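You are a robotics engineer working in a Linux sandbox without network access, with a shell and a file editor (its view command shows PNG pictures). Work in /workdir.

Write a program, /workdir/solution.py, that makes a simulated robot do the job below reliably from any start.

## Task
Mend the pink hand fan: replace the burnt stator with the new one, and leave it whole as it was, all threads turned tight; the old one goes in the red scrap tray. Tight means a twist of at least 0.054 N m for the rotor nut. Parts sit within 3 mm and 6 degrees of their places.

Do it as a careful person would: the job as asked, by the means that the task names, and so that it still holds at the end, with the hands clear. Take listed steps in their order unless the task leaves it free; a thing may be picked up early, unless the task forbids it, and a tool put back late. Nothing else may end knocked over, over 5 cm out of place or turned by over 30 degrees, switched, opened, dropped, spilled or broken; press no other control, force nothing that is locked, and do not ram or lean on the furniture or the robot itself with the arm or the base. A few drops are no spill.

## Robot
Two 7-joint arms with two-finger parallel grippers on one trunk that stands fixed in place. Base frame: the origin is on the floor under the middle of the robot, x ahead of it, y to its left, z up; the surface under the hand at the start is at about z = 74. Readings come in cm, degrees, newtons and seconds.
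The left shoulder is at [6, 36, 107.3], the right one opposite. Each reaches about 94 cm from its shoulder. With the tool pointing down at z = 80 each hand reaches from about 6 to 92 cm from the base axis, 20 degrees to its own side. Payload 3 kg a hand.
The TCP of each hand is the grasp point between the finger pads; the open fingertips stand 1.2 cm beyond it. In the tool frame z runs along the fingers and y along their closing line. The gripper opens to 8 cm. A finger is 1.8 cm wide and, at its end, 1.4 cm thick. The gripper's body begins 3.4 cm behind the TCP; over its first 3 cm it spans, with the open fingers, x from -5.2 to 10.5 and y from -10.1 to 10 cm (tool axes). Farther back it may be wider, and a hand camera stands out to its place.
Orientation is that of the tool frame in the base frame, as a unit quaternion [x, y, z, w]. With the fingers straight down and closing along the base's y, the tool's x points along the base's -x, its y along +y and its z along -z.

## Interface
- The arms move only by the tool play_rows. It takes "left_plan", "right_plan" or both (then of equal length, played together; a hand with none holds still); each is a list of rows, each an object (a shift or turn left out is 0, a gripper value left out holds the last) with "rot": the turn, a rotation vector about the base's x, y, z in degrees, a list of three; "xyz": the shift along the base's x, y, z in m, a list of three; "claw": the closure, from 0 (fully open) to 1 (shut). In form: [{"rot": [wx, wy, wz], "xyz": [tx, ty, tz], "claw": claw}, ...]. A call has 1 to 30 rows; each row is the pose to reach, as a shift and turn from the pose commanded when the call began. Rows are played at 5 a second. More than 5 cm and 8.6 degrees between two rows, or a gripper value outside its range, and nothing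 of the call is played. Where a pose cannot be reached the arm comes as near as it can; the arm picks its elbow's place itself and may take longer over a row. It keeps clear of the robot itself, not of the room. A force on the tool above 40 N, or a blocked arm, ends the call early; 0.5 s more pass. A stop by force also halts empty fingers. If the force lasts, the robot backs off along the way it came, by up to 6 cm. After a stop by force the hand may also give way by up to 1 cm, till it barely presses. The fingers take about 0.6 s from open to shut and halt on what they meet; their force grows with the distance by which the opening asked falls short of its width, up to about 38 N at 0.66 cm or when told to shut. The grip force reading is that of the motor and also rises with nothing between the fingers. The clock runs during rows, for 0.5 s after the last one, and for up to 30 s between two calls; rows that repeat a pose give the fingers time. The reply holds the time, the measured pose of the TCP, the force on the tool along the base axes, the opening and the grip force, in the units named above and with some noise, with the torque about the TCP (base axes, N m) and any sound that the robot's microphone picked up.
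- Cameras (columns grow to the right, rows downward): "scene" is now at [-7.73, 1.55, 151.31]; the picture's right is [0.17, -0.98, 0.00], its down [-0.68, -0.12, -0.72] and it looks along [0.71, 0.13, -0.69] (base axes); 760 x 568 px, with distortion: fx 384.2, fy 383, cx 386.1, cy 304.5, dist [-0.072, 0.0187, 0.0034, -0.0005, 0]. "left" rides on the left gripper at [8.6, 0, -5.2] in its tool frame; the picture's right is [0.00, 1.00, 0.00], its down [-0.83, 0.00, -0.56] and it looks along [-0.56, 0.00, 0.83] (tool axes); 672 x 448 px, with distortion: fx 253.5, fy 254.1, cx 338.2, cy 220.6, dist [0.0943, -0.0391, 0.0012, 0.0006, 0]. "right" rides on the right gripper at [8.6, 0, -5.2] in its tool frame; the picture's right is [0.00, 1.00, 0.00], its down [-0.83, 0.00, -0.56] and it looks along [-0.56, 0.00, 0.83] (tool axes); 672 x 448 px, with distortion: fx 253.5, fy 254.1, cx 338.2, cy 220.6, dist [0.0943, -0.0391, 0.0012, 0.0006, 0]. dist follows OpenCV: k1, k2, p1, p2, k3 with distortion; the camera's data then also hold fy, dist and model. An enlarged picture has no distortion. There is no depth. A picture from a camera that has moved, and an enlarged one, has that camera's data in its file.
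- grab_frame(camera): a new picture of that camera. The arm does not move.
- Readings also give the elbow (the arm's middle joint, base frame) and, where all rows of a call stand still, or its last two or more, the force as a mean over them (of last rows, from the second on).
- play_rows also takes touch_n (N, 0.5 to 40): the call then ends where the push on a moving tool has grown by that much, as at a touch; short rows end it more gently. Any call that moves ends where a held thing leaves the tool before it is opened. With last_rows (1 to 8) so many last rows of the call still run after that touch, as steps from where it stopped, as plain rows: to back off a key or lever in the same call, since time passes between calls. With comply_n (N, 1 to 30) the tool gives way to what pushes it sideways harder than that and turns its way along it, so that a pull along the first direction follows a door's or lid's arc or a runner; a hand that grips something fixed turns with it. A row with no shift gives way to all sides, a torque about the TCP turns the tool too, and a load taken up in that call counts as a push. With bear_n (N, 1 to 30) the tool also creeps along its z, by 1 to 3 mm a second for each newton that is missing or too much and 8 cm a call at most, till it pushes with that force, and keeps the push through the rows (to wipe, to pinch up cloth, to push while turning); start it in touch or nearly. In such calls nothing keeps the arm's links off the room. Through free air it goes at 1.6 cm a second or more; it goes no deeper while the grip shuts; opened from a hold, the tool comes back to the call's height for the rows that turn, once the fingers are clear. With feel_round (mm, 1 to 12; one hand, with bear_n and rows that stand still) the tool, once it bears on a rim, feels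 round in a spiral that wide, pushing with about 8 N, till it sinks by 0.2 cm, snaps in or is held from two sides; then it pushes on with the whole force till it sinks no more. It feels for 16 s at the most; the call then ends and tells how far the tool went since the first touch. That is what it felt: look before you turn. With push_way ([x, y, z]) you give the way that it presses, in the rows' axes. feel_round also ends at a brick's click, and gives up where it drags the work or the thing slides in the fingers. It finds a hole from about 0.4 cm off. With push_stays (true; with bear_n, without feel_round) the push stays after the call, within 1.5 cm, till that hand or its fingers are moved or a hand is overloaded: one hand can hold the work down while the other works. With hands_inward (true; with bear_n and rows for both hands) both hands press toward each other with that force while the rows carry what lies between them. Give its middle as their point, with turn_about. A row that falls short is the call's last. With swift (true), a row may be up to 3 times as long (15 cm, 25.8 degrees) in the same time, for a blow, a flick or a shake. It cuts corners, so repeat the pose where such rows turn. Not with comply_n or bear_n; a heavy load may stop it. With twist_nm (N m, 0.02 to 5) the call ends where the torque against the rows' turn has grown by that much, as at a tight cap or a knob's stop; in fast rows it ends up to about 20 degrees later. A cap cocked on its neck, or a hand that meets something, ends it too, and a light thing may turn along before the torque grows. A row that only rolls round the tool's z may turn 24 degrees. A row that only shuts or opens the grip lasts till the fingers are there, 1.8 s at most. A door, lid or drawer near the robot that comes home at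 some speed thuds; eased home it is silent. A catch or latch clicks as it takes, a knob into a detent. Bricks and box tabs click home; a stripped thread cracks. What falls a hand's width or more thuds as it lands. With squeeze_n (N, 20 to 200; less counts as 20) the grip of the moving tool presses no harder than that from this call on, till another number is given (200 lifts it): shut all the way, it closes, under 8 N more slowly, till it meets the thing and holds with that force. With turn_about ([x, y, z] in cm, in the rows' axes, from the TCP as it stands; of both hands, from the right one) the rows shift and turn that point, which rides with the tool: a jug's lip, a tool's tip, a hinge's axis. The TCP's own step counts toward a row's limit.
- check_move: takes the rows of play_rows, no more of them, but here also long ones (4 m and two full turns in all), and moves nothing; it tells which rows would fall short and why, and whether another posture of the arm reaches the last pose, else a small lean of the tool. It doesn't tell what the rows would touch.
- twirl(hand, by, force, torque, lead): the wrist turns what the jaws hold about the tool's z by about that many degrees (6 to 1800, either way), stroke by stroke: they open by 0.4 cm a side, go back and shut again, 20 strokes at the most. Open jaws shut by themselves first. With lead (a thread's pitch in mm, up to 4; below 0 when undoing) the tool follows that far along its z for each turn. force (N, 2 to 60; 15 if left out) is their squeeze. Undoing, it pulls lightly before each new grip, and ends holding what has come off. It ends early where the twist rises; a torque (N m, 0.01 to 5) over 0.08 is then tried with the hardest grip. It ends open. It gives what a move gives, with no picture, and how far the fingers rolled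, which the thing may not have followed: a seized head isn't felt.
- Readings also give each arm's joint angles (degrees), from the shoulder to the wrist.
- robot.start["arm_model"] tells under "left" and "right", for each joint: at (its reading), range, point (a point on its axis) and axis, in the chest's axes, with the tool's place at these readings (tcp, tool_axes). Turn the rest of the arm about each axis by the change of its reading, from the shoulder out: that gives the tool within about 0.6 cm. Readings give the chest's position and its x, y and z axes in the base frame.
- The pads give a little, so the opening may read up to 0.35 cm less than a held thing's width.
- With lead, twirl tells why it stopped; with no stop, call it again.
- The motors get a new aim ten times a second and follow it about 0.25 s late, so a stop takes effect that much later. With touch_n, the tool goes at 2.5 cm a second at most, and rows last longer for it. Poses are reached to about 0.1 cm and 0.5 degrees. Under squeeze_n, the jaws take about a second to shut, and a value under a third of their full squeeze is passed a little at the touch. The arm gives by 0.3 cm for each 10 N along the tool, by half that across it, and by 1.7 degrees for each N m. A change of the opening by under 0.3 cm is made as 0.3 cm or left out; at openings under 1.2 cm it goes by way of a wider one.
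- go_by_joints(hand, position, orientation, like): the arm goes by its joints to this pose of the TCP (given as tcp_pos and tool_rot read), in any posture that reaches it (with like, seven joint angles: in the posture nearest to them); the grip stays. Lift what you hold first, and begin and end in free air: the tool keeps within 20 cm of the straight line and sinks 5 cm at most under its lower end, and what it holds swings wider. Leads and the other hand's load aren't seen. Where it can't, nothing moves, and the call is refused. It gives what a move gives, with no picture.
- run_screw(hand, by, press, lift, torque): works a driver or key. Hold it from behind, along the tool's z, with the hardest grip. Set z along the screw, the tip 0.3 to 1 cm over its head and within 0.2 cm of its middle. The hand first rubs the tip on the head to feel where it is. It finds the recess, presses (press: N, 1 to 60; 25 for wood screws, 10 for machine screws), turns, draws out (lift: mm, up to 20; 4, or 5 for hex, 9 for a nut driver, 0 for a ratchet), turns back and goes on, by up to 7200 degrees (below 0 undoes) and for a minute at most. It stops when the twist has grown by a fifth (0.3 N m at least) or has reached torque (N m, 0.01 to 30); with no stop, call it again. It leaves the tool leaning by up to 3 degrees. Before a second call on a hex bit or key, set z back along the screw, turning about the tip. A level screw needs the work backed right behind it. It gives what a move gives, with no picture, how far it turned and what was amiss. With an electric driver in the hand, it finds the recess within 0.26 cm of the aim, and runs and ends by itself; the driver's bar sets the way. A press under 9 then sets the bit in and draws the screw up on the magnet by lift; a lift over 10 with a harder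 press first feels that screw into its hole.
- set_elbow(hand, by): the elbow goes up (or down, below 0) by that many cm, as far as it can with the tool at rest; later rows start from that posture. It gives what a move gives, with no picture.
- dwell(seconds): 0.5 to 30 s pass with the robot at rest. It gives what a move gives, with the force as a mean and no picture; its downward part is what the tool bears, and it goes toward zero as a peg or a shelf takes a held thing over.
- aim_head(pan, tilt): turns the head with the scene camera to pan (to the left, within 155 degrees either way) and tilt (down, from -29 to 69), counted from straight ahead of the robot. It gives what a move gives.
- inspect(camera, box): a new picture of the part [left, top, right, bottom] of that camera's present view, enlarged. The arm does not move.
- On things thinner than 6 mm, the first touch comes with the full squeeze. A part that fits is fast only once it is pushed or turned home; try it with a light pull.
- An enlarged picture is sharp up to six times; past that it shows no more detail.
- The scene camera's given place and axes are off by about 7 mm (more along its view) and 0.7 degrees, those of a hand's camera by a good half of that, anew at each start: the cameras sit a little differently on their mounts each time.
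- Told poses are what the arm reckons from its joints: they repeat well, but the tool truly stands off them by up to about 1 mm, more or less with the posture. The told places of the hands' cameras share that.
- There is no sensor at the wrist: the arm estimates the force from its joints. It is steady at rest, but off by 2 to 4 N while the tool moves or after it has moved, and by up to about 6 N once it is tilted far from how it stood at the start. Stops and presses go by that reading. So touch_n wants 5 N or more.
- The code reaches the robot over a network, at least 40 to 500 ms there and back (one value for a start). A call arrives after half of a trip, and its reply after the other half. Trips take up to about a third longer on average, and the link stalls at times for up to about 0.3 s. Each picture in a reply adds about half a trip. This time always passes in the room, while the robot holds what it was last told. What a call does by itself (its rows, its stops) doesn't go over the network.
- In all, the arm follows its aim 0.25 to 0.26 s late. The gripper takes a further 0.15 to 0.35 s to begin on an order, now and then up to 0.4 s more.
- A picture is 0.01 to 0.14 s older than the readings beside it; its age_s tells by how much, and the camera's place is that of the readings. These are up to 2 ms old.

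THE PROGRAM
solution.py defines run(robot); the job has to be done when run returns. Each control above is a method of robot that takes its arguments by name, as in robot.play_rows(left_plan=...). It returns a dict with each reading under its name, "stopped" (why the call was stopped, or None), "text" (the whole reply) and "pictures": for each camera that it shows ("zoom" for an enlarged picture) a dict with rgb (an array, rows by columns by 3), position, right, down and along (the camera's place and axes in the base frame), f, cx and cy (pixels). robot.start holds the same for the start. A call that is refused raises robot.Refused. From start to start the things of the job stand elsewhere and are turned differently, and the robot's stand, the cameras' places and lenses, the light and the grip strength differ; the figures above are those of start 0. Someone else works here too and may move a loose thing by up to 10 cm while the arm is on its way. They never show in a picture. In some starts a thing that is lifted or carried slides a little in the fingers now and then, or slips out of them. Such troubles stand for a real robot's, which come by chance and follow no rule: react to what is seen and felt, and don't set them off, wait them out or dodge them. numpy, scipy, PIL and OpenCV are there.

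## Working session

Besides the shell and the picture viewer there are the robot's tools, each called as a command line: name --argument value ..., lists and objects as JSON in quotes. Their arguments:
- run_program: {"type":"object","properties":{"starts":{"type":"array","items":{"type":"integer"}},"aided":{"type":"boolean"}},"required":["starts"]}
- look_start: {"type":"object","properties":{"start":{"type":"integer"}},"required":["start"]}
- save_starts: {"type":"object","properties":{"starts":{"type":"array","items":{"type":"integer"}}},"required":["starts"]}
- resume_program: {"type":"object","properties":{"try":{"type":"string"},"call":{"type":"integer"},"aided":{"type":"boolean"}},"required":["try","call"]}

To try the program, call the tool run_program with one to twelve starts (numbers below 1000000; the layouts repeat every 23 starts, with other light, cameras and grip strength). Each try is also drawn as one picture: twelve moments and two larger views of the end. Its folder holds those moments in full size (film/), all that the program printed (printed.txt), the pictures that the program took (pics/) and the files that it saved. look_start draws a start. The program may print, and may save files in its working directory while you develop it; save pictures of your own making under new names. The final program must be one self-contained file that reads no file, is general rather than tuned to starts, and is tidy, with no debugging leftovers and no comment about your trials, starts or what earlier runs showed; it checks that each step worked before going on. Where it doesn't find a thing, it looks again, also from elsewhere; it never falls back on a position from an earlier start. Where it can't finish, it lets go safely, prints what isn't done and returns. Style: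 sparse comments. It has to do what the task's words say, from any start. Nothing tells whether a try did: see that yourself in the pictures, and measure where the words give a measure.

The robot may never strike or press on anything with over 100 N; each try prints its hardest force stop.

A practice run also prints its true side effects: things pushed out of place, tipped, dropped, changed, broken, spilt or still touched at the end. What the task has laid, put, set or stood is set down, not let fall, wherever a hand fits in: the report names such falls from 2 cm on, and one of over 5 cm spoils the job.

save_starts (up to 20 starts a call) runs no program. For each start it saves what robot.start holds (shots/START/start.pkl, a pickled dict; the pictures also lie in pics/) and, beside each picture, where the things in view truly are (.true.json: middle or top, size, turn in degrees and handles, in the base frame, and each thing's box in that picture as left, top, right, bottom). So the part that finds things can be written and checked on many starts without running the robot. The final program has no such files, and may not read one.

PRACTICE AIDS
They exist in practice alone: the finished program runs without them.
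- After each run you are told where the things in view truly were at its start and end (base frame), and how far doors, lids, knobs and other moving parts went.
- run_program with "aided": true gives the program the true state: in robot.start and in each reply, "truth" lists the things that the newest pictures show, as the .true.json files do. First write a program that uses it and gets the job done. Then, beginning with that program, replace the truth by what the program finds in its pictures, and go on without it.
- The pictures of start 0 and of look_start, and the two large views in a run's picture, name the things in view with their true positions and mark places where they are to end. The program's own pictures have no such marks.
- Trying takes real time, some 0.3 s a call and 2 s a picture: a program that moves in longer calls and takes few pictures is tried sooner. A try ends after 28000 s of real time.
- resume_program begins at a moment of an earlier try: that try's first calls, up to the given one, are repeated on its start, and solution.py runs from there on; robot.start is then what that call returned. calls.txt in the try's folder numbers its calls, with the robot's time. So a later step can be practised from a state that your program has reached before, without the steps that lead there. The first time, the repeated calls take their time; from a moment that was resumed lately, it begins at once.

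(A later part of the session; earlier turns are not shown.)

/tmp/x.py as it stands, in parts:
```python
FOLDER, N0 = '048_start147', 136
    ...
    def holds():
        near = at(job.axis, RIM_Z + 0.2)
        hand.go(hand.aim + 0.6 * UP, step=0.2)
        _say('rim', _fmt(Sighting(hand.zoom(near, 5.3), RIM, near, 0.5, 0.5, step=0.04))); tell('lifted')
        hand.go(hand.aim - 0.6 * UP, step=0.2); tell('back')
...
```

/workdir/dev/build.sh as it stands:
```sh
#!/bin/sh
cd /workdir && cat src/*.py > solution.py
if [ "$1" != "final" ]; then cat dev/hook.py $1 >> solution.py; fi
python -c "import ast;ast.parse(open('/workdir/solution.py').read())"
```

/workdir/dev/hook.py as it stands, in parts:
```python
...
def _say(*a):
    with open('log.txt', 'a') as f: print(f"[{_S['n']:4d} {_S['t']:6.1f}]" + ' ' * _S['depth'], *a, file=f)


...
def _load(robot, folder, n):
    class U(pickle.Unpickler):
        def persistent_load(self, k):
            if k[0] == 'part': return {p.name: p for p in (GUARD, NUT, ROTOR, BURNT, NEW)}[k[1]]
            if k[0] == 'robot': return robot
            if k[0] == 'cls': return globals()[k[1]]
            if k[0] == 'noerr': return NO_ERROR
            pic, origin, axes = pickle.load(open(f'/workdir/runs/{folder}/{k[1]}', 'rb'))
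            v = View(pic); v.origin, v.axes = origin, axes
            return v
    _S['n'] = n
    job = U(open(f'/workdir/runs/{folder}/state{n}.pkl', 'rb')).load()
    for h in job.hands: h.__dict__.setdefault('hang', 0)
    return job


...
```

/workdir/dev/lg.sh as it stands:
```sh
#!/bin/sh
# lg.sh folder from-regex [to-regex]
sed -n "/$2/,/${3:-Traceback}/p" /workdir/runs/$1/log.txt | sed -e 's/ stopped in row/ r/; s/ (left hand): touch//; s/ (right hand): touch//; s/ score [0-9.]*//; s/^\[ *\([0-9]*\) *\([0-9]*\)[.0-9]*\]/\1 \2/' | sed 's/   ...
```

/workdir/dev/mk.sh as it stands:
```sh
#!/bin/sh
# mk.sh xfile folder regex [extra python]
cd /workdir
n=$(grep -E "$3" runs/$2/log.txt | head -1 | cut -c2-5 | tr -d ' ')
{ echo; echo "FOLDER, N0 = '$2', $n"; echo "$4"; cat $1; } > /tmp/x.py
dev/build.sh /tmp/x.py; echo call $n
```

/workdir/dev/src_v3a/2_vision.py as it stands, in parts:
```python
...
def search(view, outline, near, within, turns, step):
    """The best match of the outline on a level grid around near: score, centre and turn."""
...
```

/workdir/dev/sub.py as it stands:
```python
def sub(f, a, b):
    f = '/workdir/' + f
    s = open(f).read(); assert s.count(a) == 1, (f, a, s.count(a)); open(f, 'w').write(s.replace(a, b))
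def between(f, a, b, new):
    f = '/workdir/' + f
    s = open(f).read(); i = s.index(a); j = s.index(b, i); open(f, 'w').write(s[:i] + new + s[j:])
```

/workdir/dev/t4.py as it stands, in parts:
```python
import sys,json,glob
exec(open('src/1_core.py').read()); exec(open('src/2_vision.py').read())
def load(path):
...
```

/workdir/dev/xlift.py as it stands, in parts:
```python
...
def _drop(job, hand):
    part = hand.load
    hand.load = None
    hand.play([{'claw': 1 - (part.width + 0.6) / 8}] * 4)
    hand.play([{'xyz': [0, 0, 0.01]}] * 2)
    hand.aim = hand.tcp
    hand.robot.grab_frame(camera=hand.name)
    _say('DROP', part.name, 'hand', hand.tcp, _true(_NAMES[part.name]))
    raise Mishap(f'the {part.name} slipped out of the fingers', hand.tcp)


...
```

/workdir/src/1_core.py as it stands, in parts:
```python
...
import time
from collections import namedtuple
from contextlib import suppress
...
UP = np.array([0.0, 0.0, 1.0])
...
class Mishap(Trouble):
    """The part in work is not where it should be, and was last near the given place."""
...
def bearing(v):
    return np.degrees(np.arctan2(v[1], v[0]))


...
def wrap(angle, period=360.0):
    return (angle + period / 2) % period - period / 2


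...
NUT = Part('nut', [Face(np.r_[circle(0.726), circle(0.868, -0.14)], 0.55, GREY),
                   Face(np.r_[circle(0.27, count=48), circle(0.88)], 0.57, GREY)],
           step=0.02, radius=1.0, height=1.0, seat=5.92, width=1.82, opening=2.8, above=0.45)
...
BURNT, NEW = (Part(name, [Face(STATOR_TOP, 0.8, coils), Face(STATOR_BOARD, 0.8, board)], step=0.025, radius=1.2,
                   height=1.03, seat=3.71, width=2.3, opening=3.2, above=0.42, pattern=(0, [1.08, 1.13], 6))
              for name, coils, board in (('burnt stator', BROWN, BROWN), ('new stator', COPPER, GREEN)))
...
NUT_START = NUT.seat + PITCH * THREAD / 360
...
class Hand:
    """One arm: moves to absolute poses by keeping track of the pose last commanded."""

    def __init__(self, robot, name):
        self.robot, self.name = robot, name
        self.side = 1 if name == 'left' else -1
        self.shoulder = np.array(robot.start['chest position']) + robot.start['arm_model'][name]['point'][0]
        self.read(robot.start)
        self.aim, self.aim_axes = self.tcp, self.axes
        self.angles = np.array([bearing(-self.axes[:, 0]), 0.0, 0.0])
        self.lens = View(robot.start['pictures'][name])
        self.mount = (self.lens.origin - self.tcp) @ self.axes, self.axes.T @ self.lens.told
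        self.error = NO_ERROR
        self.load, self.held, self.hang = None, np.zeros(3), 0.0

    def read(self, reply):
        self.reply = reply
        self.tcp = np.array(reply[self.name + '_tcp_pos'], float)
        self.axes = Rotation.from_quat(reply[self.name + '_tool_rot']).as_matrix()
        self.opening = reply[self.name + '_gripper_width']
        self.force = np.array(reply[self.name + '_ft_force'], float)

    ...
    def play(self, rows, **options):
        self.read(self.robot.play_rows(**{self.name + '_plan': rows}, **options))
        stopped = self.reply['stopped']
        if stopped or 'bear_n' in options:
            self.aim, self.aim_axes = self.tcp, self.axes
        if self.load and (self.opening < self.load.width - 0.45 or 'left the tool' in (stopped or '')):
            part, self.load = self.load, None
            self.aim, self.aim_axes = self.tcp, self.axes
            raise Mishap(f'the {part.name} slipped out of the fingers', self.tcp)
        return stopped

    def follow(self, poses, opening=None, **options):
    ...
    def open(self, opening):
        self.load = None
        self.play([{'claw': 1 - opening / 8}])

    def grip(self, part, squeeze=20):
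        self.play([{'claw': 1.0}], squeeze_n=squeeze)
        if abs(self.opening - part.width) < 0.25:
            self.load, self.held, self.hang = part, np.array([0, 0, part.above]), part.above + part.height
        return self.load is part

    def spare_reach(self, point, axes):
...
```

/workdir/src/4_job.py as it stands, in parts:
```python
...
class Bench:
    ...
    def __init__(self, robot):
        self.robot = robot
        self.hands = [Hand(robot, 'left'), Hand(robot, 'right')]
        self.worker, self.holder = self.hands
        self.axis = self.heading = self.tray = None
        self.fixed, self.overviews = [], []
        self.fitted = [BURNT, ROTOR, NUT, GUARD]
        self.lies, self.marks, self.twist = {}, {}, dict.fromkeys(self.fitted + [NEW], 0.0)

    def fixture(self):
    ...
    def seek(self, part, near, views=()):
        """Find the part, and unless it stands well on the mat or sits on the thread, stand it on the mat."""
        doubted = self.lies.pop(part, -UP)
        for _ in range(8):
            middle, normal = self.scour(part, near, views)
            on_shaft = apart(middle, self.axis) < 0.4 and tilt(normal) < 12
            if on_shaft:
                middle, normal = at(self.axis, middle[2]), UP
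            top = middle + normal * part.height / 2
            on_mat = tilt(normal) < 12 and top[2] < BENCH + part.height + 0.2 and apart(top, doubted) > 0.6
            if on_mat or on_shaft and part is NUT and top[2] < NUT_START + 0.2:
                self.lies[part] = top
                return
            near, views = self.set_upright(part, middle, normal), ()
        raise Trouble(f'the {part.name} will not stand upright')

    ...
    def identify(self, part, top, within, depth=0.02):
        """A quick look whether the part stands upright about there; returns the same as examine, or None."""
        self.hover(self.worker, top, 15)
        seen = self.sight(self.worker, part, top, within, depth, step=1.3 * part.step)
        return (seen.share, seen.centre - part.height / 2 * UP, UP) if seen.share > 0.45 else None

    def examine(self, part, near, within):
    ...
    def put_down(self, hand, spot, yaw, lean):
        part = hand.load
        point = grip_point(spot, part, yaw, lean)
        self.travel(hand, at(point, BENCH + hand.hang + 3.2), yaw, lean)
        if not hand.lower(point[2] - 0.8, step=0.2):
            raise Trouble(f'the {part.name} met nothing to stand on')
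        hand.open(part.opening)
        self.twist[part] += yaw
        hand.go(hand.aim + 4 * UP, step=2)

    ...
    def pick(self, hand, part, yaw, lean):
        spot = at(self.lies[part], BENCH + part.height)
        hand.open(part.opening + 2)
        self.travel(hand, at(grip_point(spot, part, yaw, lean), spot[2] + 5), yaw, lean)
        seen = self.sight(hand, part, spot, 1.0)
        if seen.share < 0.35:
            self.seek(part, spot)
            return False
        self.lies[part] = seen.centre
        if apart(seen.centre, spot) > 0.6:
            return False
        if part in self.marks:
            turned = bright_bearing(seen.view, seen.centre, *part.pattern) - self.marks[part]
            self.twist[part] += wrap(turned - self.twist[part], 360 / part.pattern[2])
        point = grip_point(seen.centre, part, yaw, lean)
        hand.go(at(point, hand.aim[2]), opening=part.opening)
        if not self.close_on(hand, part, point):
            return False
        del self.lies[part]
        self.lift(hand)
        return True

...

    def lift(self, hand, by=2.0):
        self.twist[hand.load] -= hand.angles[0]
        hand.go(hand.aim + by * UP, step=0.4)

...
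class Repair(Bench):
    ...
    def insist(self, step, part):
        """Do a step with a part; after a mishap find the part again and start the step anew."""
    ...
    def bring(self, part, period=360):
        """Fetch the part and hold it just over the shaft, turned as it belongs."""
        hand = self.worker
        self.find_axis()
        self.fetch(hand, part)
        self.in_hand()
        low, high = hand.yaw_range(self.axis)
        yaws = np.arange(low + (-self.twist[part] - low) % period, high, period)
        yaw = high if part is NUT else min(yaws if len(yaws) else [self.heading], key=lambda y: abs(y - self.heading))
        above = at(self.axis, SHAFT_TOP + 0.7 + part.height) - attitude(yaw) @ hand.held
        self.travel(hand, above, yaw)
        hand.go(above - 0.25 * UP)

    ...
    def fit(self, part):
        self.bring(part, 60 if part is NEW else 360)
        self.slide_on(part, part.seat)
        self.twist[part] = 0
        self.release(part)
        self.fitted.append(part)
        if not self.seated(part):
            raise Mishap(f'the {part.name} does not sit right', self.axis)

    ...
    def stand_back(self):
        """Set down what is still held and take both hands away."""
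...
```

```bash
cd /workdir && python - <<'EOF'
exec(open('/workdir/dev/sub.py').read())
sub('src/4_job.py', "if on_mat or on_shaft and part is NUT and top[2] < NUT_START + 0.2:", "if on_mat or on_shaft and part is NUT:")
sub('src/1_core.py', '''    """One arm: moves to absolute poses by keeping track of the pose last commanded."""

    def __init__(self, robot, name):
        self.robot, self.name = robot, name
''', '''    """One arm. It moves to absolute poses, and adds to twists how far it turns the parts that it holds."""

    def __init__(self, robot, name, twists):
        self.robot, self.name, self.twists = robot, name, twists
''')
sub('src/1_core.py', "self.angles = np.array([bearing(-self.axes[:, 0]), 0.0, 0.0])", "self.angles = np.array([self.yaw, 0.0, 0.0])")
sub('src/1_core.py', '''        self.opening = reply[''', '''        self.yaw = bearing(-self.axes[:, 0])
        self.opening = reply[''')
sub('src/1_core.py', '''            part, self.load = self.load, None
            self.aim, self.aim_axes = self.tcp, self.axes
            raise Mishap(f'the {part.name} slipped out of the fingers', self.tcp)
        return stopped
''', '''            self.aim, self.aim_axes = self.tcp, self.axes
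            raise Mishap(f'the {self.unload().name} slipped out of the fingers', self.tcp)
        return stopped

    def unload(self):
        part, self.load = self.load, None
        if part:
            self.twists[part] += self.yaw
        return part
''')
sub('src/1_core.py', '''        self.load = None
        self.play([{'claw': 1 - opening / 8}])''', '''        self.unload()
        self.play([{'claw': 1 - opening / 8}])''')
sub('src/1_core.py', '''part.above + part.height
        return self.load is part''', '''part.above + part.height
            self.twists[part] -= self.yaw
        return self.load is part''')
sub('src/1_core.py', "from collections import namedtuple", "from collections import defaultdict, namedtuple")
sub('src/4_job.py', '''        self.hands = [Hand(robot, 'left'), Hand(robot, 'right')]
''', '''        self.lies, self.marks, self.twists = {}, {}, defaultdict(float)
        self.hands = [Hand(robot, name, self.twists) for name in ('left', 'right')]
''')
sub('src/4_job.py', "        self.lies, self.marks, self.twist = {}, {}, dict.fromkeys(self.fitted + [NEW], 0.0)\n", "")
sub('src/4_job.py', "        self.twist[part] += yaw\n", "")
sub('src/4_job.py', '''    def lift(self, hand, by=2.0):
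        self.twist[hand.load] -= hand.angles[0]
''', '''    def lift(self, hand, by=2.0):
''')
sub('src/4_job.py', "self.twist[part] += wrap(turned - self.twist[part], ", "self.twists[part] += wrap(turned - self.twists[part], ")
sub('src/4_job.py', "(-self.twist[part] - low)", "(-self.twists[part] - low)")
s = open('/workdir/src/4_job.py').read().replace("        self.twist[part] = 0\n", ""); open('/workdir/src/4_job.py', 'w').write(s)
for f in ('xlift', 'xdrop', 'xbad'):
    s = open(f'/workdir/dev/{f}.py').read().replace("hand.load = None", "hand.unload()").replace("self.load = None", "self.unload()"); open(f'/workdir/dev/{f}.py', 'w').write(s)
s = open('/workdir/dev/hook.py').read().replace("    for h in job.hands: h.__dict__.setdefault('hang', 0)\n", """    job.__dict__.setdefault('twists', defaultdict(float))
    for h in job.hands: h.__dict__.setdefault('hang', 0); h.twists = job.twists; h.yaw = h.angles[0]
"""); open('/workdir/dev/hook.py', 'w').write(s)
EOF
grep -n "twist" src/*.py; grep -h "rim <" runs/050*/log.txt | awk '{for(i=1;i<=NF;i++) if($i=="share") printf "%s/%s ", $(i-1), $(i+1)}' | cut -c1-1200; dev/build.sh dev/xdrop.py
```

```text
src/1_core.py:175:    """One arm. It moves to absolute poses, and adds to twists how far it turns the parts that it holds."""
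src/1_core.py:177:    def __init__(self, robot, name, twists):
src/1_core.py:178:        self.robot, self.name, self.twists = robot, name, twists
src/1_core.py:214:            self.twists[part] += self.yaw
src/1_core.py:258:            self.twists[part] -= self.yaw
src/4_job.py:10:        self.lies, self.marks, self.twists = {}, {}, defaultdict(float)
src/4_job.py:11:        self.hands = [Hand(robot, name, self.twists) for name in ('left', 'right')]
src/4_job.py:291:            self.twists[part] += wrap(turned - self.twists[part], 360 / part.pattern[2])
src/4_job.py:533:        yaws = np.arange(low + (-self.twists[part] - low) % period, high, period)
79.04]/0.95 ]/0.66 78.97]/0.95 78.97]/0.57 ]/0.96 78.96]/0.57 78.95]/0.95 78.98]/0.97 78.96]/0.97 78.97]/0.98 78.97]/0.97 78.98]/0.97 78.98]/0.96 78.99]/0.95 79.54]/0.48 78.97]/0.94 78.97]/0.96 78.98]/0.94 78.97]/0.96 78.97]/0.69 78.98]/0.96 78.98]/0.70 78.98]/0.95 78.96]/0.97 78.99]/0.97 78.96]/0.96 78.97]/0.96 78.95]/0.95 78.97]/0.93 78.96]/0.97 78.97]/0.72 78.96]/0.97 78.95]/0.68 78.97]/0.97 78.95]/0.97 78.95]/0.97 78.95]/0.97 78.96]/0.97 78.97]/0.96 78.97]/0.97 78.98]/0.94 79.59]/0.34 78.96]/0.97 78.98]/0.97 78.98]/0.96 
```

run_program --starts '[148,149,150,151,152,153,154,155]' --aided true

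```text
start 148: the program ran to its end; ended at 685 s after 264 calls; force stops 0; side effects: none; picture: runs/051_start148/film.png
truly, at the start (base frame, cm): new stator middle [83.9, 28.4, 74.6], turned -64.0 degrees; white rotor middle [79.2, 16.0, 77.8], turned -90.0 degrees; front guard middle [79.0, 16.0, 79.6], turned -90.0 degrees; rework scrap top [77.0, -9.0, 74.4], turned -90.0 degrees; red scrap tray middle [77.0, -9.0, 75.5], turned -90.0 degrees; spare part peg middle [73.0, 33.0, 74.6], turned -90.0 degrees; pink hand fan middle [74.8, 16.0, 77.2], turned -90.0 degrees
truly, at the end (base frame, cm): new stator middle [80.5, 18.4, 76.7], turned -8.0 degrees; white rotor middle [79.1, 31.6, 75.2], turned -90.0 degrees; rotor nut middle [77.2, 27.7, 74.5], turned 67.0 degrees; front guard middle [61.2, 32.1, 75.0], turned -90.0 degrees; burnt stator middle [76.2, -8.9, 74.9], turned -77.0 degrees; rework scrap top [77.0, -9.0, 74.4], turned -90.0 degrees; spare part peg middle [73.0, 33.0, 74.6], turned -90.0 degrees
Trying again: the nut slipped out of the fingers.
Trying again: the rotor slipped out of the fingers.
Trying again: the burnt stator slipped out of the fingers.
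Trying again: the new stator slipped out of the fingers.
Stopped: the new stator is not to be found. Not done: fit the new stator; fit the rotor; screw on the nut; tighten the nut; snap on the guard.

start 149: the program ran to its end; ended at 990 s after 445 calls; force stops 0; side effects: none; picture: runs/051_start149/film.png
truly, at the start (base frame, cm): new stator middle [70.6, 25.5, 74.6], turned -59.0 degrees; white rotor middle [69.2, 1.0, 77.8], turned -90.0 degrees; front guard middle [69.0, 1.0, 79.6], turned -90.0 degrees; rework scrap top [67.0, -24.0, 74.4], turned -90.0 degrees; spare part peg middle [63.0, 18.0, 74.6], turned -90.0 degrees; red scrap tray middle [67.0, -24.0, 75.5], turned -90.0 degrees; pink hand fan middle [64.8, 1.0, 77.2], turned -90.0 degrees; leaflet middle [91.6, -10.6, 87.3], turned -82.0 degrees
truly, at the end (base frame, cm): white rotor middle [69.3, 0.9, 77.8], turned -91.0 degrees; rotor nut middle [69.1, 0.9, 79.4], turned 115.0 degrees; front guard middle [69.1, 0.9, 79.6], turned -92.0 degrees; burnt stator middle [67.7, -24.2, 74.9], turned -97.0 degrees; rework scrap top [67.0, -24.1, 74.4], turned -90.0 degrees; red scrap tray middle [67.0, -24.1, 75.5], turned -90.0 degrees; spare part peg middle [63.0, 18.0, 74.6], turned -90.0 degrees
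Trying again: the guard slipped out of the fingers.
Trying again: the burnt stator slipped out of the fingers.
Trying again: the new stator slipped out of the fingers.
Trying again: the rotor slipped out of the fingers.
Trying again: the nut slipped out of the fingers.
The fan is mended.

start 150: the program ran to its end; ended at 543 s after 226 calls; force stops 0; side effects: none; picture: runs/051_start150/film.png
truly, at the start (base frame, cm): new stator middle [82.4, 27.3, 74.6], turned 87.0 degrees; white rotor middle [79.2, 16.0, 77.8], turned -90.0 degrees; front guard middle [79.0, 16.0, 79.6], turned -90.0 degrees; rework scrap top [77.0, -9.0, 74.4], turned -90.0 degrees; red scrap tray middle [77.0, -9.0, 75.5], turned -90.0 degrees; pink hand fan middle [74.9, 16.0, 77.2], turned -90.0 degrees
truly, at the end (base frame, cm): white rotor middle [79.2, 16.1, 77.8], turned -90.0 degrees; rotor nut middle [75.9, 16.1, 77.9], turned 93.0 degrees; front guard middle [61.1, 32.0, 75.0], turned -90.0 degrees; burnt stator middle [80.1, -8.9, 74.9], turned -127.0 degrees; rework scrap top [77.0, -9.0, 74.4], turned -90.0 degrees; spare part peg middle [73.0, 33.0, 74.6], turned -90.0 degrees
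Trying again: the nut slipped out of the fingers.
Trying again: the burnt stator slipped out of the fingers.
Trying again: the nut slipped out of the fingers.
Stopped: the nut lies where the fingers cannot get at it. Not done: screw on the nut; tighten the nut; snap on the guard.

start 151: the program ran to its end; ended at 599 s after 261 calls; force stops 0; side effects: none; picture: runs/051_start151/film.png
truly, at the start (base frame, cm): new stator middle [73.1, 13.3, 74.6], turned -169.0 degrees; white rotor middle [64.2, 16.0, 77.8], turned -90.0 degrees; front guard middle [64.0, 16.0, 79.6], turned -90.0 degrees; rework scrap top [62.0, -9.0, 74.4], turned -90.0 degrees; red scrap tray middle [62.0, -9.0, 75.5], turned -90.0 degrees; pink hand fan middle [59.8, 16.0, 77.2], turned -90.0 degrees; spare part peg middle [58.0, 33.0, 74.6], turned -90.0 degrees
truly, at the end (base frame, cm): new stator middle [64.0, 15.9, 77.2], turned -150.0 degrees; white rotor middle [58.1, 25.5, 75.0], turned -119.0 degrees; rotor nut middle [49.7, 30.2, 74.5], turned 74.0 degrees; front guard middle [69.9, 31.9, 75.0], turned -90.0 degrees; burnt stator middle [61.9, -8.9, 74.9], turned -90.0 degrees; rework scrap top [62.0, -9.0, 74.4], turned -90.0 degrees; spare part peg middle [58.0, 33.0, 74.6], turned -90.0 degrees; pink hand fan middle [59.8, 15.9, 77.2], turned -90.0 degrees
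Trying again: the new stator slipped out of the fingers.
Trying again: the rotor slipped out of the fingers.
Stopped: the rotor could not be picked up. Not done: fit the rotor; screw on the nut; tighten the nut; snap on the guard.

start 152: the program ran to its end; ended at 892 s after 441 calls; force stops 0; side effects: none; picture: runs/051_start152/film.png
truly, at the start (base frame, cm): new stator middle [42.6, -0.5, 74.6], turned 147.0 degrees; white rotor middle [64.2, -4.0, 77.8], turned -90.0 degrees; front guard middle [64.0, -4.0, 79.6], turned -90.0 degrees; rework scrap top [62.0, -29.0, 74.4], turned -90.0 degrees; spare part peg middle [58.0, 13.0, 74.6], turned -90.0 degrees; red scrap tray middle [62.0, -29.0, 75.5], turned -90.0 degrees; pink hand fan middle [59.8, -4.0, 77.2], turned -90.0 degrees; leaflet middle [86.3, 3.2, 87.3], turned -102.0 degrees
truly, at the end (base frame, cm): new stator middle [64.0, -4.1, 77.2], turned 149.0 degrees; white rotor middle [64.2, -4.2, 77.8], turned -91.0 degrees; front guard middle [64.0, -4.2, 79.6], turned -88.0 degrees; burnt stator middle [62.2, -29.0, 74.9], turned -89.0 degrees; rework scrap top [62.0, -29.0, 74.4], turned -90.0 degrees; red scrap tray middle [62.0, -29.0, 75.5], turned -90.0 degrees; spare part peg middle [58.0, 13.0, 74.6], turned -90.0 degrees
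Trying again: the guard slipped out of the fingers.
Trying again: the nut slipped out of the fingers.
Trying again: the rotor slipped out of the fingers.
Trying again: the nut slipped out of the fingers.
Trying again: the guard slipped out of the fingers.
Trying again: the guard slipped out of the fingers.
The fan is mended.

start 153: the program ran to its end; ended at 369 s after 131 calls; force stops 0; side effects: none; picture: runs/051_start153/film.png
truly, at the start (base frame, cm): new stator middle [78.2, 30.0, 74.6], turned 135.0 degrees; white rotor middle [69.2, 16.0, 77.8], turned -90.0 degrees; front guard middle [69.0, 16.0, 79.6], turned -90.0 degrees; rework scrap top [67.0, -9.0, 74.4], turned -90.0 degrees; red scrap tray middle [67.0, -9.0, 75.5], turned -90.0 degrees; spare part peg middle [63.0, 33.0, 74.6], turned -90.0 degrees; pink hand fan middle [64.9, 16.0, 77.2], turned -90.0 degrees
truly, at the end (base frame, cm): new stator middle [78.2, 30.0, 74.6], turned 135.0 degrees; white rotor middle [69.2, 16.0, 77.8], turned -90.0 degrees; rotor nut middle [69.0, 16.0, 79.4], turned -90.0 degrees; front guard middle [68.8, 23.4, 77.5], turned -106.0 degrees; rework scrap top [67.0, -9.0, 74.4], turned -90.0 degrees; spare part peg middle [63.0, 33.0, 74.6], turned -90.0 degrees; pink hand fan middle [64.8, 16.0, 77.2], turned -90.0 degrees
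Trying again: the guard slipped out of the fingers.
Stopped: the guard will not stand upright. Not done: take off the guard; take off the nut; take off the rotor; scrap the burnt stator; fit the new stator; fit the rotor; screw on the nut; tighten the nut; snap on the guard.

start 154: the program ran to its end; ended at 580 s after 217 calls; force stops 0; side effects: none; picture: runs/051_start154/film.png
truly, at the start (base frame, cm): new stator middle [63.9, 25.8, 74.6], turned -20.0 degrees; white rotor middle [69.2, 1.0, 77.8], turned -90.0 degrees; front guard middle [69.0, 1.0, 79.6], turned -90.0 degrees; rework scrap top [67.0, -24.0, 74.4], turned -90.0 degrees; spare part peg middle [63.0, 18.0, 74.6], turned -90.0 degrees; red scrap tray middle [67.0, -24.0, 75.5], turned -90.0 degrees; pink hand fan middle [64.8, 1.0, 77.2], turned -90.0 degrees; leaflet middle [94.1, -7.0, 87.3], turned -98.0 degrees
truly, at the end (base frame, cm): new stator middle [63.9, 25.8, 74.6], turned -20.0 degrees; white rotor middle [53.1, 22.9, 75.0], turned -90.0 degrees; rotor nut middle [54.9, 14.9, 74.5], turned 92.0 degrees; front guard middle [75.0, 17.0, 75.0], turned -89.0 degrees; burnt stator middle [68.7, -1.9, 76.7], turned 27.0 degrees; rework scrap top [67.0, -24.0, 74.4], turned -90.0 degrees; red scrap tray middle [67.0, -24.0, 75.5], turned -90.0 degrees; spare part peg middle [63.0, 18.0, 74.6], turned -90.0 degrees
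Trying again: the guard slipped out of the fingers.
Trying again: the burnt stator slipped out of the fingers.
Stopped: the burnt stator is not to be found. Not done: scrap the burnt stator; fit the new stator; fit the rotor; screw on the nut; tighten the nut; snap on the guard.

start 155: the program ran to its end; ended at 860 s after 418 calls; force stops 0; side effects: none; picture: runs/051_start155/film.png
truly, at the start (base frame, cm): new stator middle [68.4, 23.0, 74.6], turned -20.0 degrees; white rotor middle [74.2, -4.0, 77.8], turned -90.0 degrees; front guard middle [74.0, -4.0, 79.6], turned -90.0 degrees; rework scrap top [72.0, -29.0, 74.4], turned -90.0 degrees; spare part peg middle [68.0, 13.0, 74.6], turned -90.0 degrees; red scrap tray middle [72.0, -29.0, 75.5], turned -90.0 degrees; pink hand fan middle [69.8, -4.0, 77.2], turned -90.0 degrees
truly, at the end (base frame, cm): new stator middle [74.0, -4.1, 77.2], turned -30.0 degrees; white rotor middle [74.2, -4.2, 77.8], turned -87.0 degrees; front guard middle [74.0, -4.2, 79.6], turned -90.0 degrees; burnt stator middle [72.4, -25.7, 74.9], turned -89.0 degrees; rework scrap top [72.0, -29.0, 74.4], turned -90.0 degrees; red scrap tray middle [72.0, -29.0, 75.5], turned -90.0 degrees
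Trying again: the nut slipped out of the fingers.
Trying again: the burnt stator slipped out of the fingers.
Trying again: the new stator slipped out of the fingers.
Trying again: the guard slipped out of the fingers.
The fan is mended.
```

```bash
cd /workdir && dev/lg.sh 051_start151 "DROP rotor" END | cut -c1-150 | head -24; echo; dev/lg.sh 051_start153 "DROP guard" END | grep -E "DROP|pose|righting|grip| ! " | cut -c1-150 | head -14; for s in 148 150 154; do dev/lg.sh 051_start$s . END | tac | sed '/DROP/q' | tac | grep -E "DROP|pose" | cut -c1-120; done
```

```text
183 431 DROP rotor hand [63.96 19.68 83.27] true [57.8 25.7 76. ] yaw -118.0 tilt 180
183 431 raised Mishap the rotor slipped out of the fingers
183 431 recover rotor [63.96 19.68 83.27]
184 433 seek rotor [63.96 19.68 83.27]
184 433 scour rotor [63.96 19.68 83.27] ()
185 435 identify rotor [63.91 15.92 78.95] 0.60 0.60
187 437 = sight <[64.26 15.38 79.34] share 0.27> rotor true [57.8 25.7 76. ] yaw -118.0 tilt 180
187 437 = identify true [57.8 25.7 76. ] yaw -118.0 tilt 180
189 441 identify rotor [59.76 26.48 75.95] 1.50
191 444 = sight <[59.97 26.23 75.95] share 0.17> rotor true [57.8 25.7 76. ] yaw -118.0 tilt 180
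191 444 = identify true [57.8 25.7 76. ] yaw -118.0 tilt 180
191 444 examine rotor [59.76 26.48 74.97] 2.50
197 457 pose 0.45 [57.91 25.63 74.61] tilt 9 to -105
197 457 = examine (0.45, [57.91 25.63 74.61], [-0.04 -0.15 0.99]) true [57.8 25.7 76. ] yaw -118.0 tilt 180
197 457 = scour ([57.91 25.63 74.61], [-0.04 -0.15 0.99]) 
197 457 fit rotor
197 457 bring rotor 360
200 470 rim <[63.9 15.9 79.02] share 0.95>
200 470 = find_axis [63.9 15.9 79.02] true [59.8 15.9 79.6] yaw -90.0 tilt 0
200 470 fetch left rotor
200 470 pick left rotor -90.44 0
203 478 = sight <[57.96 25.53 75.93] share 0.46> rotor true [57.8 25.7 76. ] yaw -118.0 tilt 180
205 484 ! r 12 [58.02, 25.46, 77.19] [-1.5, -0.4, 0.8]
206 486 = pick False 

56 119 DROP guard hand [70. 21.49 83.62] true [68.8 23.4 78.5] yaw -106.0 tilt 43
60 124 righting left (-0.90, [68.4 16.11 81.78], -200.00, 0, 0.00)
60 124 righting right (-0.97, [68.32 16.11 81.78], 180.00, -5, -5.00)
69 154 righting left (-0.90, [68.37 16.13 81.79], -200.00, 0, 0.00)
69 154 righting right (-0.97, [68.29 16.13 81.79], 180.00, -5, -5.00)
78 185 righting left (-0.90, [68.38 16.12 81.79], -200.00, 0, 0.00)
78 185 righting right (-0.97, [68.3 16.12 81.79], 180.00, -5, -5.00)
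87 216 righting left (-0.90, [68.38 16.13 81.78], -200.00, 0, 0.00)
87 216 righting right (-0.97, [68.3 16.13 81.77], 180.00, -5, -5.00)
96 247 righting left (-0.90, [68.41 16.11 81.78], -200.00, 0, 0.00)
96 247 righting right (-0.97, [68.33 16.11 81.78], 180.00, -5, -5.00)
105 278 righting left (-0.90, [68.4 16.13 81.8 ], -200.00, 0, 0.00)
105 278 righting right (-0.97, [68.33 16.13 81.8 ], 180.00, -5, -5.00)
114 308 righting left (-0.90, [68.4 16.13 81.81], -200.00, 0, 0.00)
190 446 DROP new stator hand [78.94 16.28 82.24] true [80.5 18.4 77.25] yaw -8.0 tilt 90
202 467 pose 0.34 [78.29 13.16 79.24] tilt 58 to -107
210 497 pose 0.30 [76.27 19.17 76.9 ] tilt 46 to -42
218 527 pose 0.32 [77.48 19.89 77.95] tilt 95 to 108
226 555 pose 0.31 [76.68 13.8 78.81] tilt 60 to -128
240 601 pose 0.06 [45.58 23.93 74.33] tilt 108 to -24
248 625 pose 0.07 [46.05 24.07 74.31] tilt 116 to 156
189 405 DROP nut hand [78.96 16.21 82.22] true [75.9 16.1 78.4] yaw 93.0 tilt 93
201 427 pose 0.37 [76.55 19.28 78.23] tilt 78 to -53
209 460 pose 0.33 [78.04 12.47 79.89] tilt 68 to -106
217 490 pose 0.34 [77.44 13.19 78.92] tilt 89 to 68
225 522 pose 0.35 [78.68 21.14 77.57] tilt 100 to 87
148 355 DROP burnt stator hand [68.39 -4.9 81.38] true [68.7 -1.9 77.25] yaw 27.0 tilt 90
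163 382 pose 0.32 [68.94 0.84 76.23] tilt 170 to 14
171 410 pose 0.33 [68.92 0.86 76.25] tilt 167 to 172
179 438 pose 0.33 [67.07 -2. 78.94] tilt 76 to -127
187 467 pose 0.34 [67.49 3.82 77.66] tilt 112 to 98
199 510 pose 0.19 [63.51 24.59 74.52] tilt 83 to 71
```

```bash
cd /workdir && python - <<'EOF'
exec(open('/workdir/dev/sub.py').read())
sub('src/4_job.py', '''        return (seen.share, seen.centre - part.height / 2 * UP, UP) if seen.share > 0.45 else None
''', '''        if seen.share > 0.45 and abs(seen.centre[2] - top[2]) < 0.4:
            return seen.share, seen.centre - part.height / 2 * UP, UP
        return None
''')
EOF
cat > dev/x7.py <<'EOF'

def experiment(robot):
    job = _load(robot, FOLDER, N0)
    job.tray = (job.tray[0] + np.array(SHIFT), job.tray[1])
    job.insist(job.scrap, BURNT)
    _say('tray', job.tray)
    job.insist(job.fit, NEW)
    job.stand_back()
EOF
dev/mk.sh dev/x7.py 037_start137 "scrap burnt" "SHIFT=[-7, -4.7, 0]"
```

```text
call 114
```

resume_program --try "037_start137" --call 114 --aided true

```text
start 137: the program ran to its end; ended at 354 s after 58 calls; force stops 0; side effects: none; picture: runs/052_start137/film.png
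truly, at the start (base frame, cm): new stator middle [48.0, 5.5, 74.6], turned 176.0 degrees; white rotor middle [69.2, 6.0, 77.8], turned -90.0 degrees; front guard middle [69.0, 6.0, 79.6], turned -90.0 degrees; rework scrap top [67.0, -19.0, 74.4], turned -90.0 degrees; red scrap tray middle [67.0, -19.0, 75.5], turned -90.0 degrees; spare part peg middle [63.0, 23.0, 74.6], turned -90.0 degrees; pink hand fan middle [64.8, 6.0, 77.2], turned -90.0 degrees
truly, at the end (base frame, cm): new stator middle [69.1, 5.8, 77.2], turned 150.0 degrees; white rotor middle [53.2, 21.8, 75.0], turned -91.0 degrees; rotor nut middle [71.1, 19.8, 74.5], turned 67.0 degrees; front guard middle [73.0, 29.8, 75.0], turned -91.0 degrees; burnt stator middle [66.5, -19.0, 74.9], turned -107.0 degrees; rework scrap top [67.0, -19.0, 74.4], turned -90.0 degrees; spare part peg middle [63.0, 23.0, 74.6], turned -90.0 degrees; red scrap tray middle [67.0, -19.0, 75.5], turned -90.0 degrees
Trying again: the burnt stator is not in the tray.
```

```bash
cd /workdir && dev/lg.sh $(ls runs | tail -1) . END | cut -c1-160 | head -50
```

```text
114 0 scrap burnt stator
114 0 = plan_scrap (-0.28, [ 58.17 -23.7 75.43], 0.26, 0) 
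114 0 lift_off burnt stator
117 251 rim <[69.06 5.88 79.01] share 0.94>
117 251 = find_axis [69.06 5.88 79.01] true [64.9 5.8 79.6] yaw -91.0 tilt 0
121 258 = plan_scrap (-0.28, [ 58.17 -23.7 75.43], 0.26, 0) 
123 268 ! r 18 [58.17, -23.74, 75.51] [0.6, 0.3, 1.5]
128 275 = scrapped False 
128 275 raised Mishap the burnt stator is not in the tray
128 275 recover burnt stator [ 58.17 -23.7 75.43]
131 278 = scrapped False 
131 278 seek burnt stator [ 58.17 -23.7 75.43]
131 278 scour burnt stator [ 58.17 -23.7 75.43] ()
134 281 identify burnt stator [ 58.37 -23.9 75.03] 1.50
136 284 = sight <[ 58.18 -23.79 75.04] share 0.71> burnt stator true [ 58.1 -23.8 75.15] yaw -91.0 tilt 0
136 284 = identify (0.71, [ 58.18 -23.79 74.52], [0. 0. 1.]) true [ 58.1 -23.8 75.15] yaw -91.0 tilt 0
136 284 = scour ([ 58.18 -23.79 74.52], [0. 0. 1.]) 
136 284 scrap burnt stator
136 284 = plan_scrap (-0.82, [ 66.57 -18.9 75.43], -14.74, 8) 
136 284 fetch left burnt stator
136 284 pick left burnt stator 0.26 0
139 290 = sight <[ 58.18 -23.76 75.04] share 0.54> burnt stator true [ 58.1 -23.8 75.15] yaw -91.0 tilt 0
143 298 = plan_scrap (-0.82, [ 66.57 -18.9 75.43], -14.74, 8) 
145 305 ! r 18 [66.53, -18.93, 75.87] [1.8, 0.4, -0.5]
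150 312 = scrapped True 
150 312 tray (array([ 67.07, -18.9 , 74. ]), 90.0)
150 312 fit new stator
150 312 bring new stator 60
153 317 rim <[69.06 5.86 78.99] share 0.95>
153 317 = find_axis [69.06 5.86 78.99] true [64.9 5.8 79.6] yaw -91.0 tilt 0
153 317 fetch left new stator
153 317 pick left new stator 0.26 0
156 322 = sight <[48.11 5.56 75.05] share 0.64> new stator true [48. 5.5 75.15] yaw 176.0 tilt 0
161 330 = sight <[48.02 5.52 77.06] share 0.68> new stator true [48. 5.5 77.05] yaw 176.0 tilt 0
161 330 = in_hand 77.06 held [ 0.08 -0.05 0.37]
163 335 slide_on new stator 77.71
165 343 ! r 15 [69.14, 5.85, 78.14] [3.0, 1.1, 0.8]
166 343 = sight <[69.11 5.88 77.75] share 0.64> new stator true [69.1 5.8 77.75] yaw 150.0 tilt 0
166 343 = in_hand 77.75 held [ 0.06 -0.05 0.38]
166 343 = slide_on tcp [69.19 5.89 78.13] f [3. 1.1 0.8]
171 348 = sight <[69.11 5.86 77.78] share 0.62> new stator true [69.1 5.8 77.75] yaw 150.0 tilt 0
171 348 = seated True 
171 348 stand_back
172 353 FINAL front gua [ 4. 24. 75.] 0 t0 | white rot [-15.8 16. 75. ] 0 t0 | burnt sta [ -2.5 -24.8 74.9] -16 t0 | new stato [ 0.1 -0. 77.2] 241 t0
172 353 END
```

```bash
cd /workdir && dev/build.sh final && wc solution.py && (python -m pyflakes solution.py; python -m vulture solution.py) 2>&1 | head; awk 'length > 120 {print FILENAME": "FNR": "length}' src/*.py | wc -l; awk 'length > 120 {print FILENAME":"FNR":"$0}' src/*.py; python - <<'EOF'
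import ast, re
s = open('/workdir/solution.py').read(); t = ast.parse(s)
names = set()
for n in ast.walk(t):
    if isinstance(n, (ast.FunctionDef, ast.ClassDef)): names.add(n.name)
    if isinstance(n, ast.Name) and isinstance(n.ctx, ast.Store): names.add(n.id)
    if isinstance(n, ast.Attribute) and isinstance(n.ctx, ast.Store): names.add(n.attr)
    if isinstance(n, ast.alias): names.add(n.asname or n.name)
    if isinstance(n, ast.arg): names.add(n.arg)
print([n for n in names if len(re.findall(r'\b' + n + r'\b', s)) < 2])
EOF
grep -n "#" solution.py
```

```text
 1350  8068 66683 solution.py
python3.13: No module named pyflakes
python3.13: No module named vulture
17
src/1_core.py:107:ROTOR = Part('rotor', [Face(np.r_[circle(0.284, -0.03, step=1, count=36), circle(1.42), circle(1.52, -0.1)], 0.85, GREY)],
src/1_core.py:221:                     'rot': Rotation.from_matrix(attitude(*pose[3:]) @ self.aim_axes.T).as_rotvec(degrees=True).tolist(),
src/1_core.py:226:                self.angles = min([*batch[::-1, 3:], self.angles], key=lambda a: np.linalg.norm(attitude(*a) - self.axes))
src/1_core.py:237:        return self.follow(path([np.r_[self.aim, self.angles], np.r_[self.aim if point is None else point, angles]], step), **options)
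src/2_vision.py:65:            dx, dy = (s[i - k:i + k + 1, j - k:j + k + 1] for s in slopes[min(slopes, key=lambda h: abs(h - offset[2]))])
src/2_vision.py:112:                shift = view.onto(rays, x[2] + offsets[:, 2:]) - x[:3] - offsets - np.radians(x[3]) * np.cross(UP, offsets)
src/2_vision.py:223:        dx, dy = (12 * sigma * gaussian_filter(np.log(view.rgb + 20), (sigma, sigma, 0), order=o) for o in ((0, 1, 0), (1, 0, 0)))
src/3_room.py:21:        least = np.minimum(least, np.hypot(np.maximum(level, 0), np.maximum(over, 0)) + np.minimum(np.maximum(level, over), 0))
src/3_room.py:109:                + 0.5 * np.abs(offsets[:, 0]) + offsets[:, 2] + 30 * np.maximum(0.5 - hand.spare_reach(points, axes), 0))
src/4_job.py:176:        found = not views and apart(near, self.axis) < 6 and self.identify(part, at(self.axis, part.seat + 0.2), 0.6, 0.6)
src/4_job.py:184:                if lump[0] > 35 and clearance(sight, self.blocks()).min() > 0.7 and all(apart(lump, t) > 2 for t in tried):
src/4_job.py:186:                    matches.append(self.identify(part, at(lump, BENCH + part.height), 1.5) or self.examine(part, lump, 2.5))
src/4_job.py:240:        good &= np.any([is_mat(view.sample(spots[:, None] + disc)).all(1) for view in self.overviews], axis=0) & (reach > 2)
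src/4_job.py:241:        cost = apart(spots, self.axis + 4 * self.worker.side * way(self.heading + 90)) + 2 * np.maximum(10 - reach, 0) + 20 * (aside < 12)
src/4_job.py:356:        hand.go(point - 5 * ahead + 22 * hand.side * way(self.heading + 90) + 14 * UP, self.heading, 70, -180 * hand.side, opening=0)
src/4_job.py:498:        return plan_grip(hand, BURNT, spots[np.argsort(apart(spots, middle))], self.blocks(), self.heading, LEANS[::4] + LEANS[3::4])
src/4_job.py:513:        hand = self.worker if self.plan_scrap(self.worker)[0] > -3 else max(self.hands, key=lambda h: self.plan_scrap(h)[0])
['run']
85:# A face of a part: its edges, and the radius and the range of redness of a plain ring on it.
598:# The gripper's housing, its flange, the two things that stand out from it, and the wrist, in tool axes.
1162:            # A nut that has fallen back on the thread comes off only once it has been turned in a little.
```

```bash
cd /workdir && python - <<'EOF'
import glob, re, numpy as np
rows = []
for f in sorted(glob.glob('runs/03[5-7]*/log.txt') + glob.glob('runs/04[6]*/log.txt') + glob.glob('runs/05[01]*/log.txt')):
    prev = None; part = None
    for l in open(f):
        m = re.search(r'\] +bring (\w+)', l)
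        if m: part, prev = m.group(1), None
        m = re.search(r'= in_hand .* held \[(.*)\]', l)
        if m:
            h = np.array(m.group(1).split(), float)
            if prev is not None and np.abs(h - prev).max() > 0.09: print(f[5:17], part, prev, h)
            rows.append(h); prev = h
        if 'feel' in l or 'felt' in l: print(f[5:17], l[:150])
print(len(rows), np.abs(np.array(rows)[:, :2]).max(0))
EOF
```

```text
050_start145 rotor [0.04 0.01 0.48] [ 0.26 -0.01  0.1 ]
050_start145 rotor [ 0.26 -0.01  0.1 ] [0.   0.01 0.26]
051_start155 new [ 0.1  -0.01  0.28] [ 0.05 -0.01  0.45]
051_start155 rotor [ 0.09 -0.01  0.46] [ 0.02 -0.01  0.55]
051_start155 nut [ 0.14 -0.01  0.34] [ 0.16 -0.01  0.51]
250 [0.26 0.07]
```

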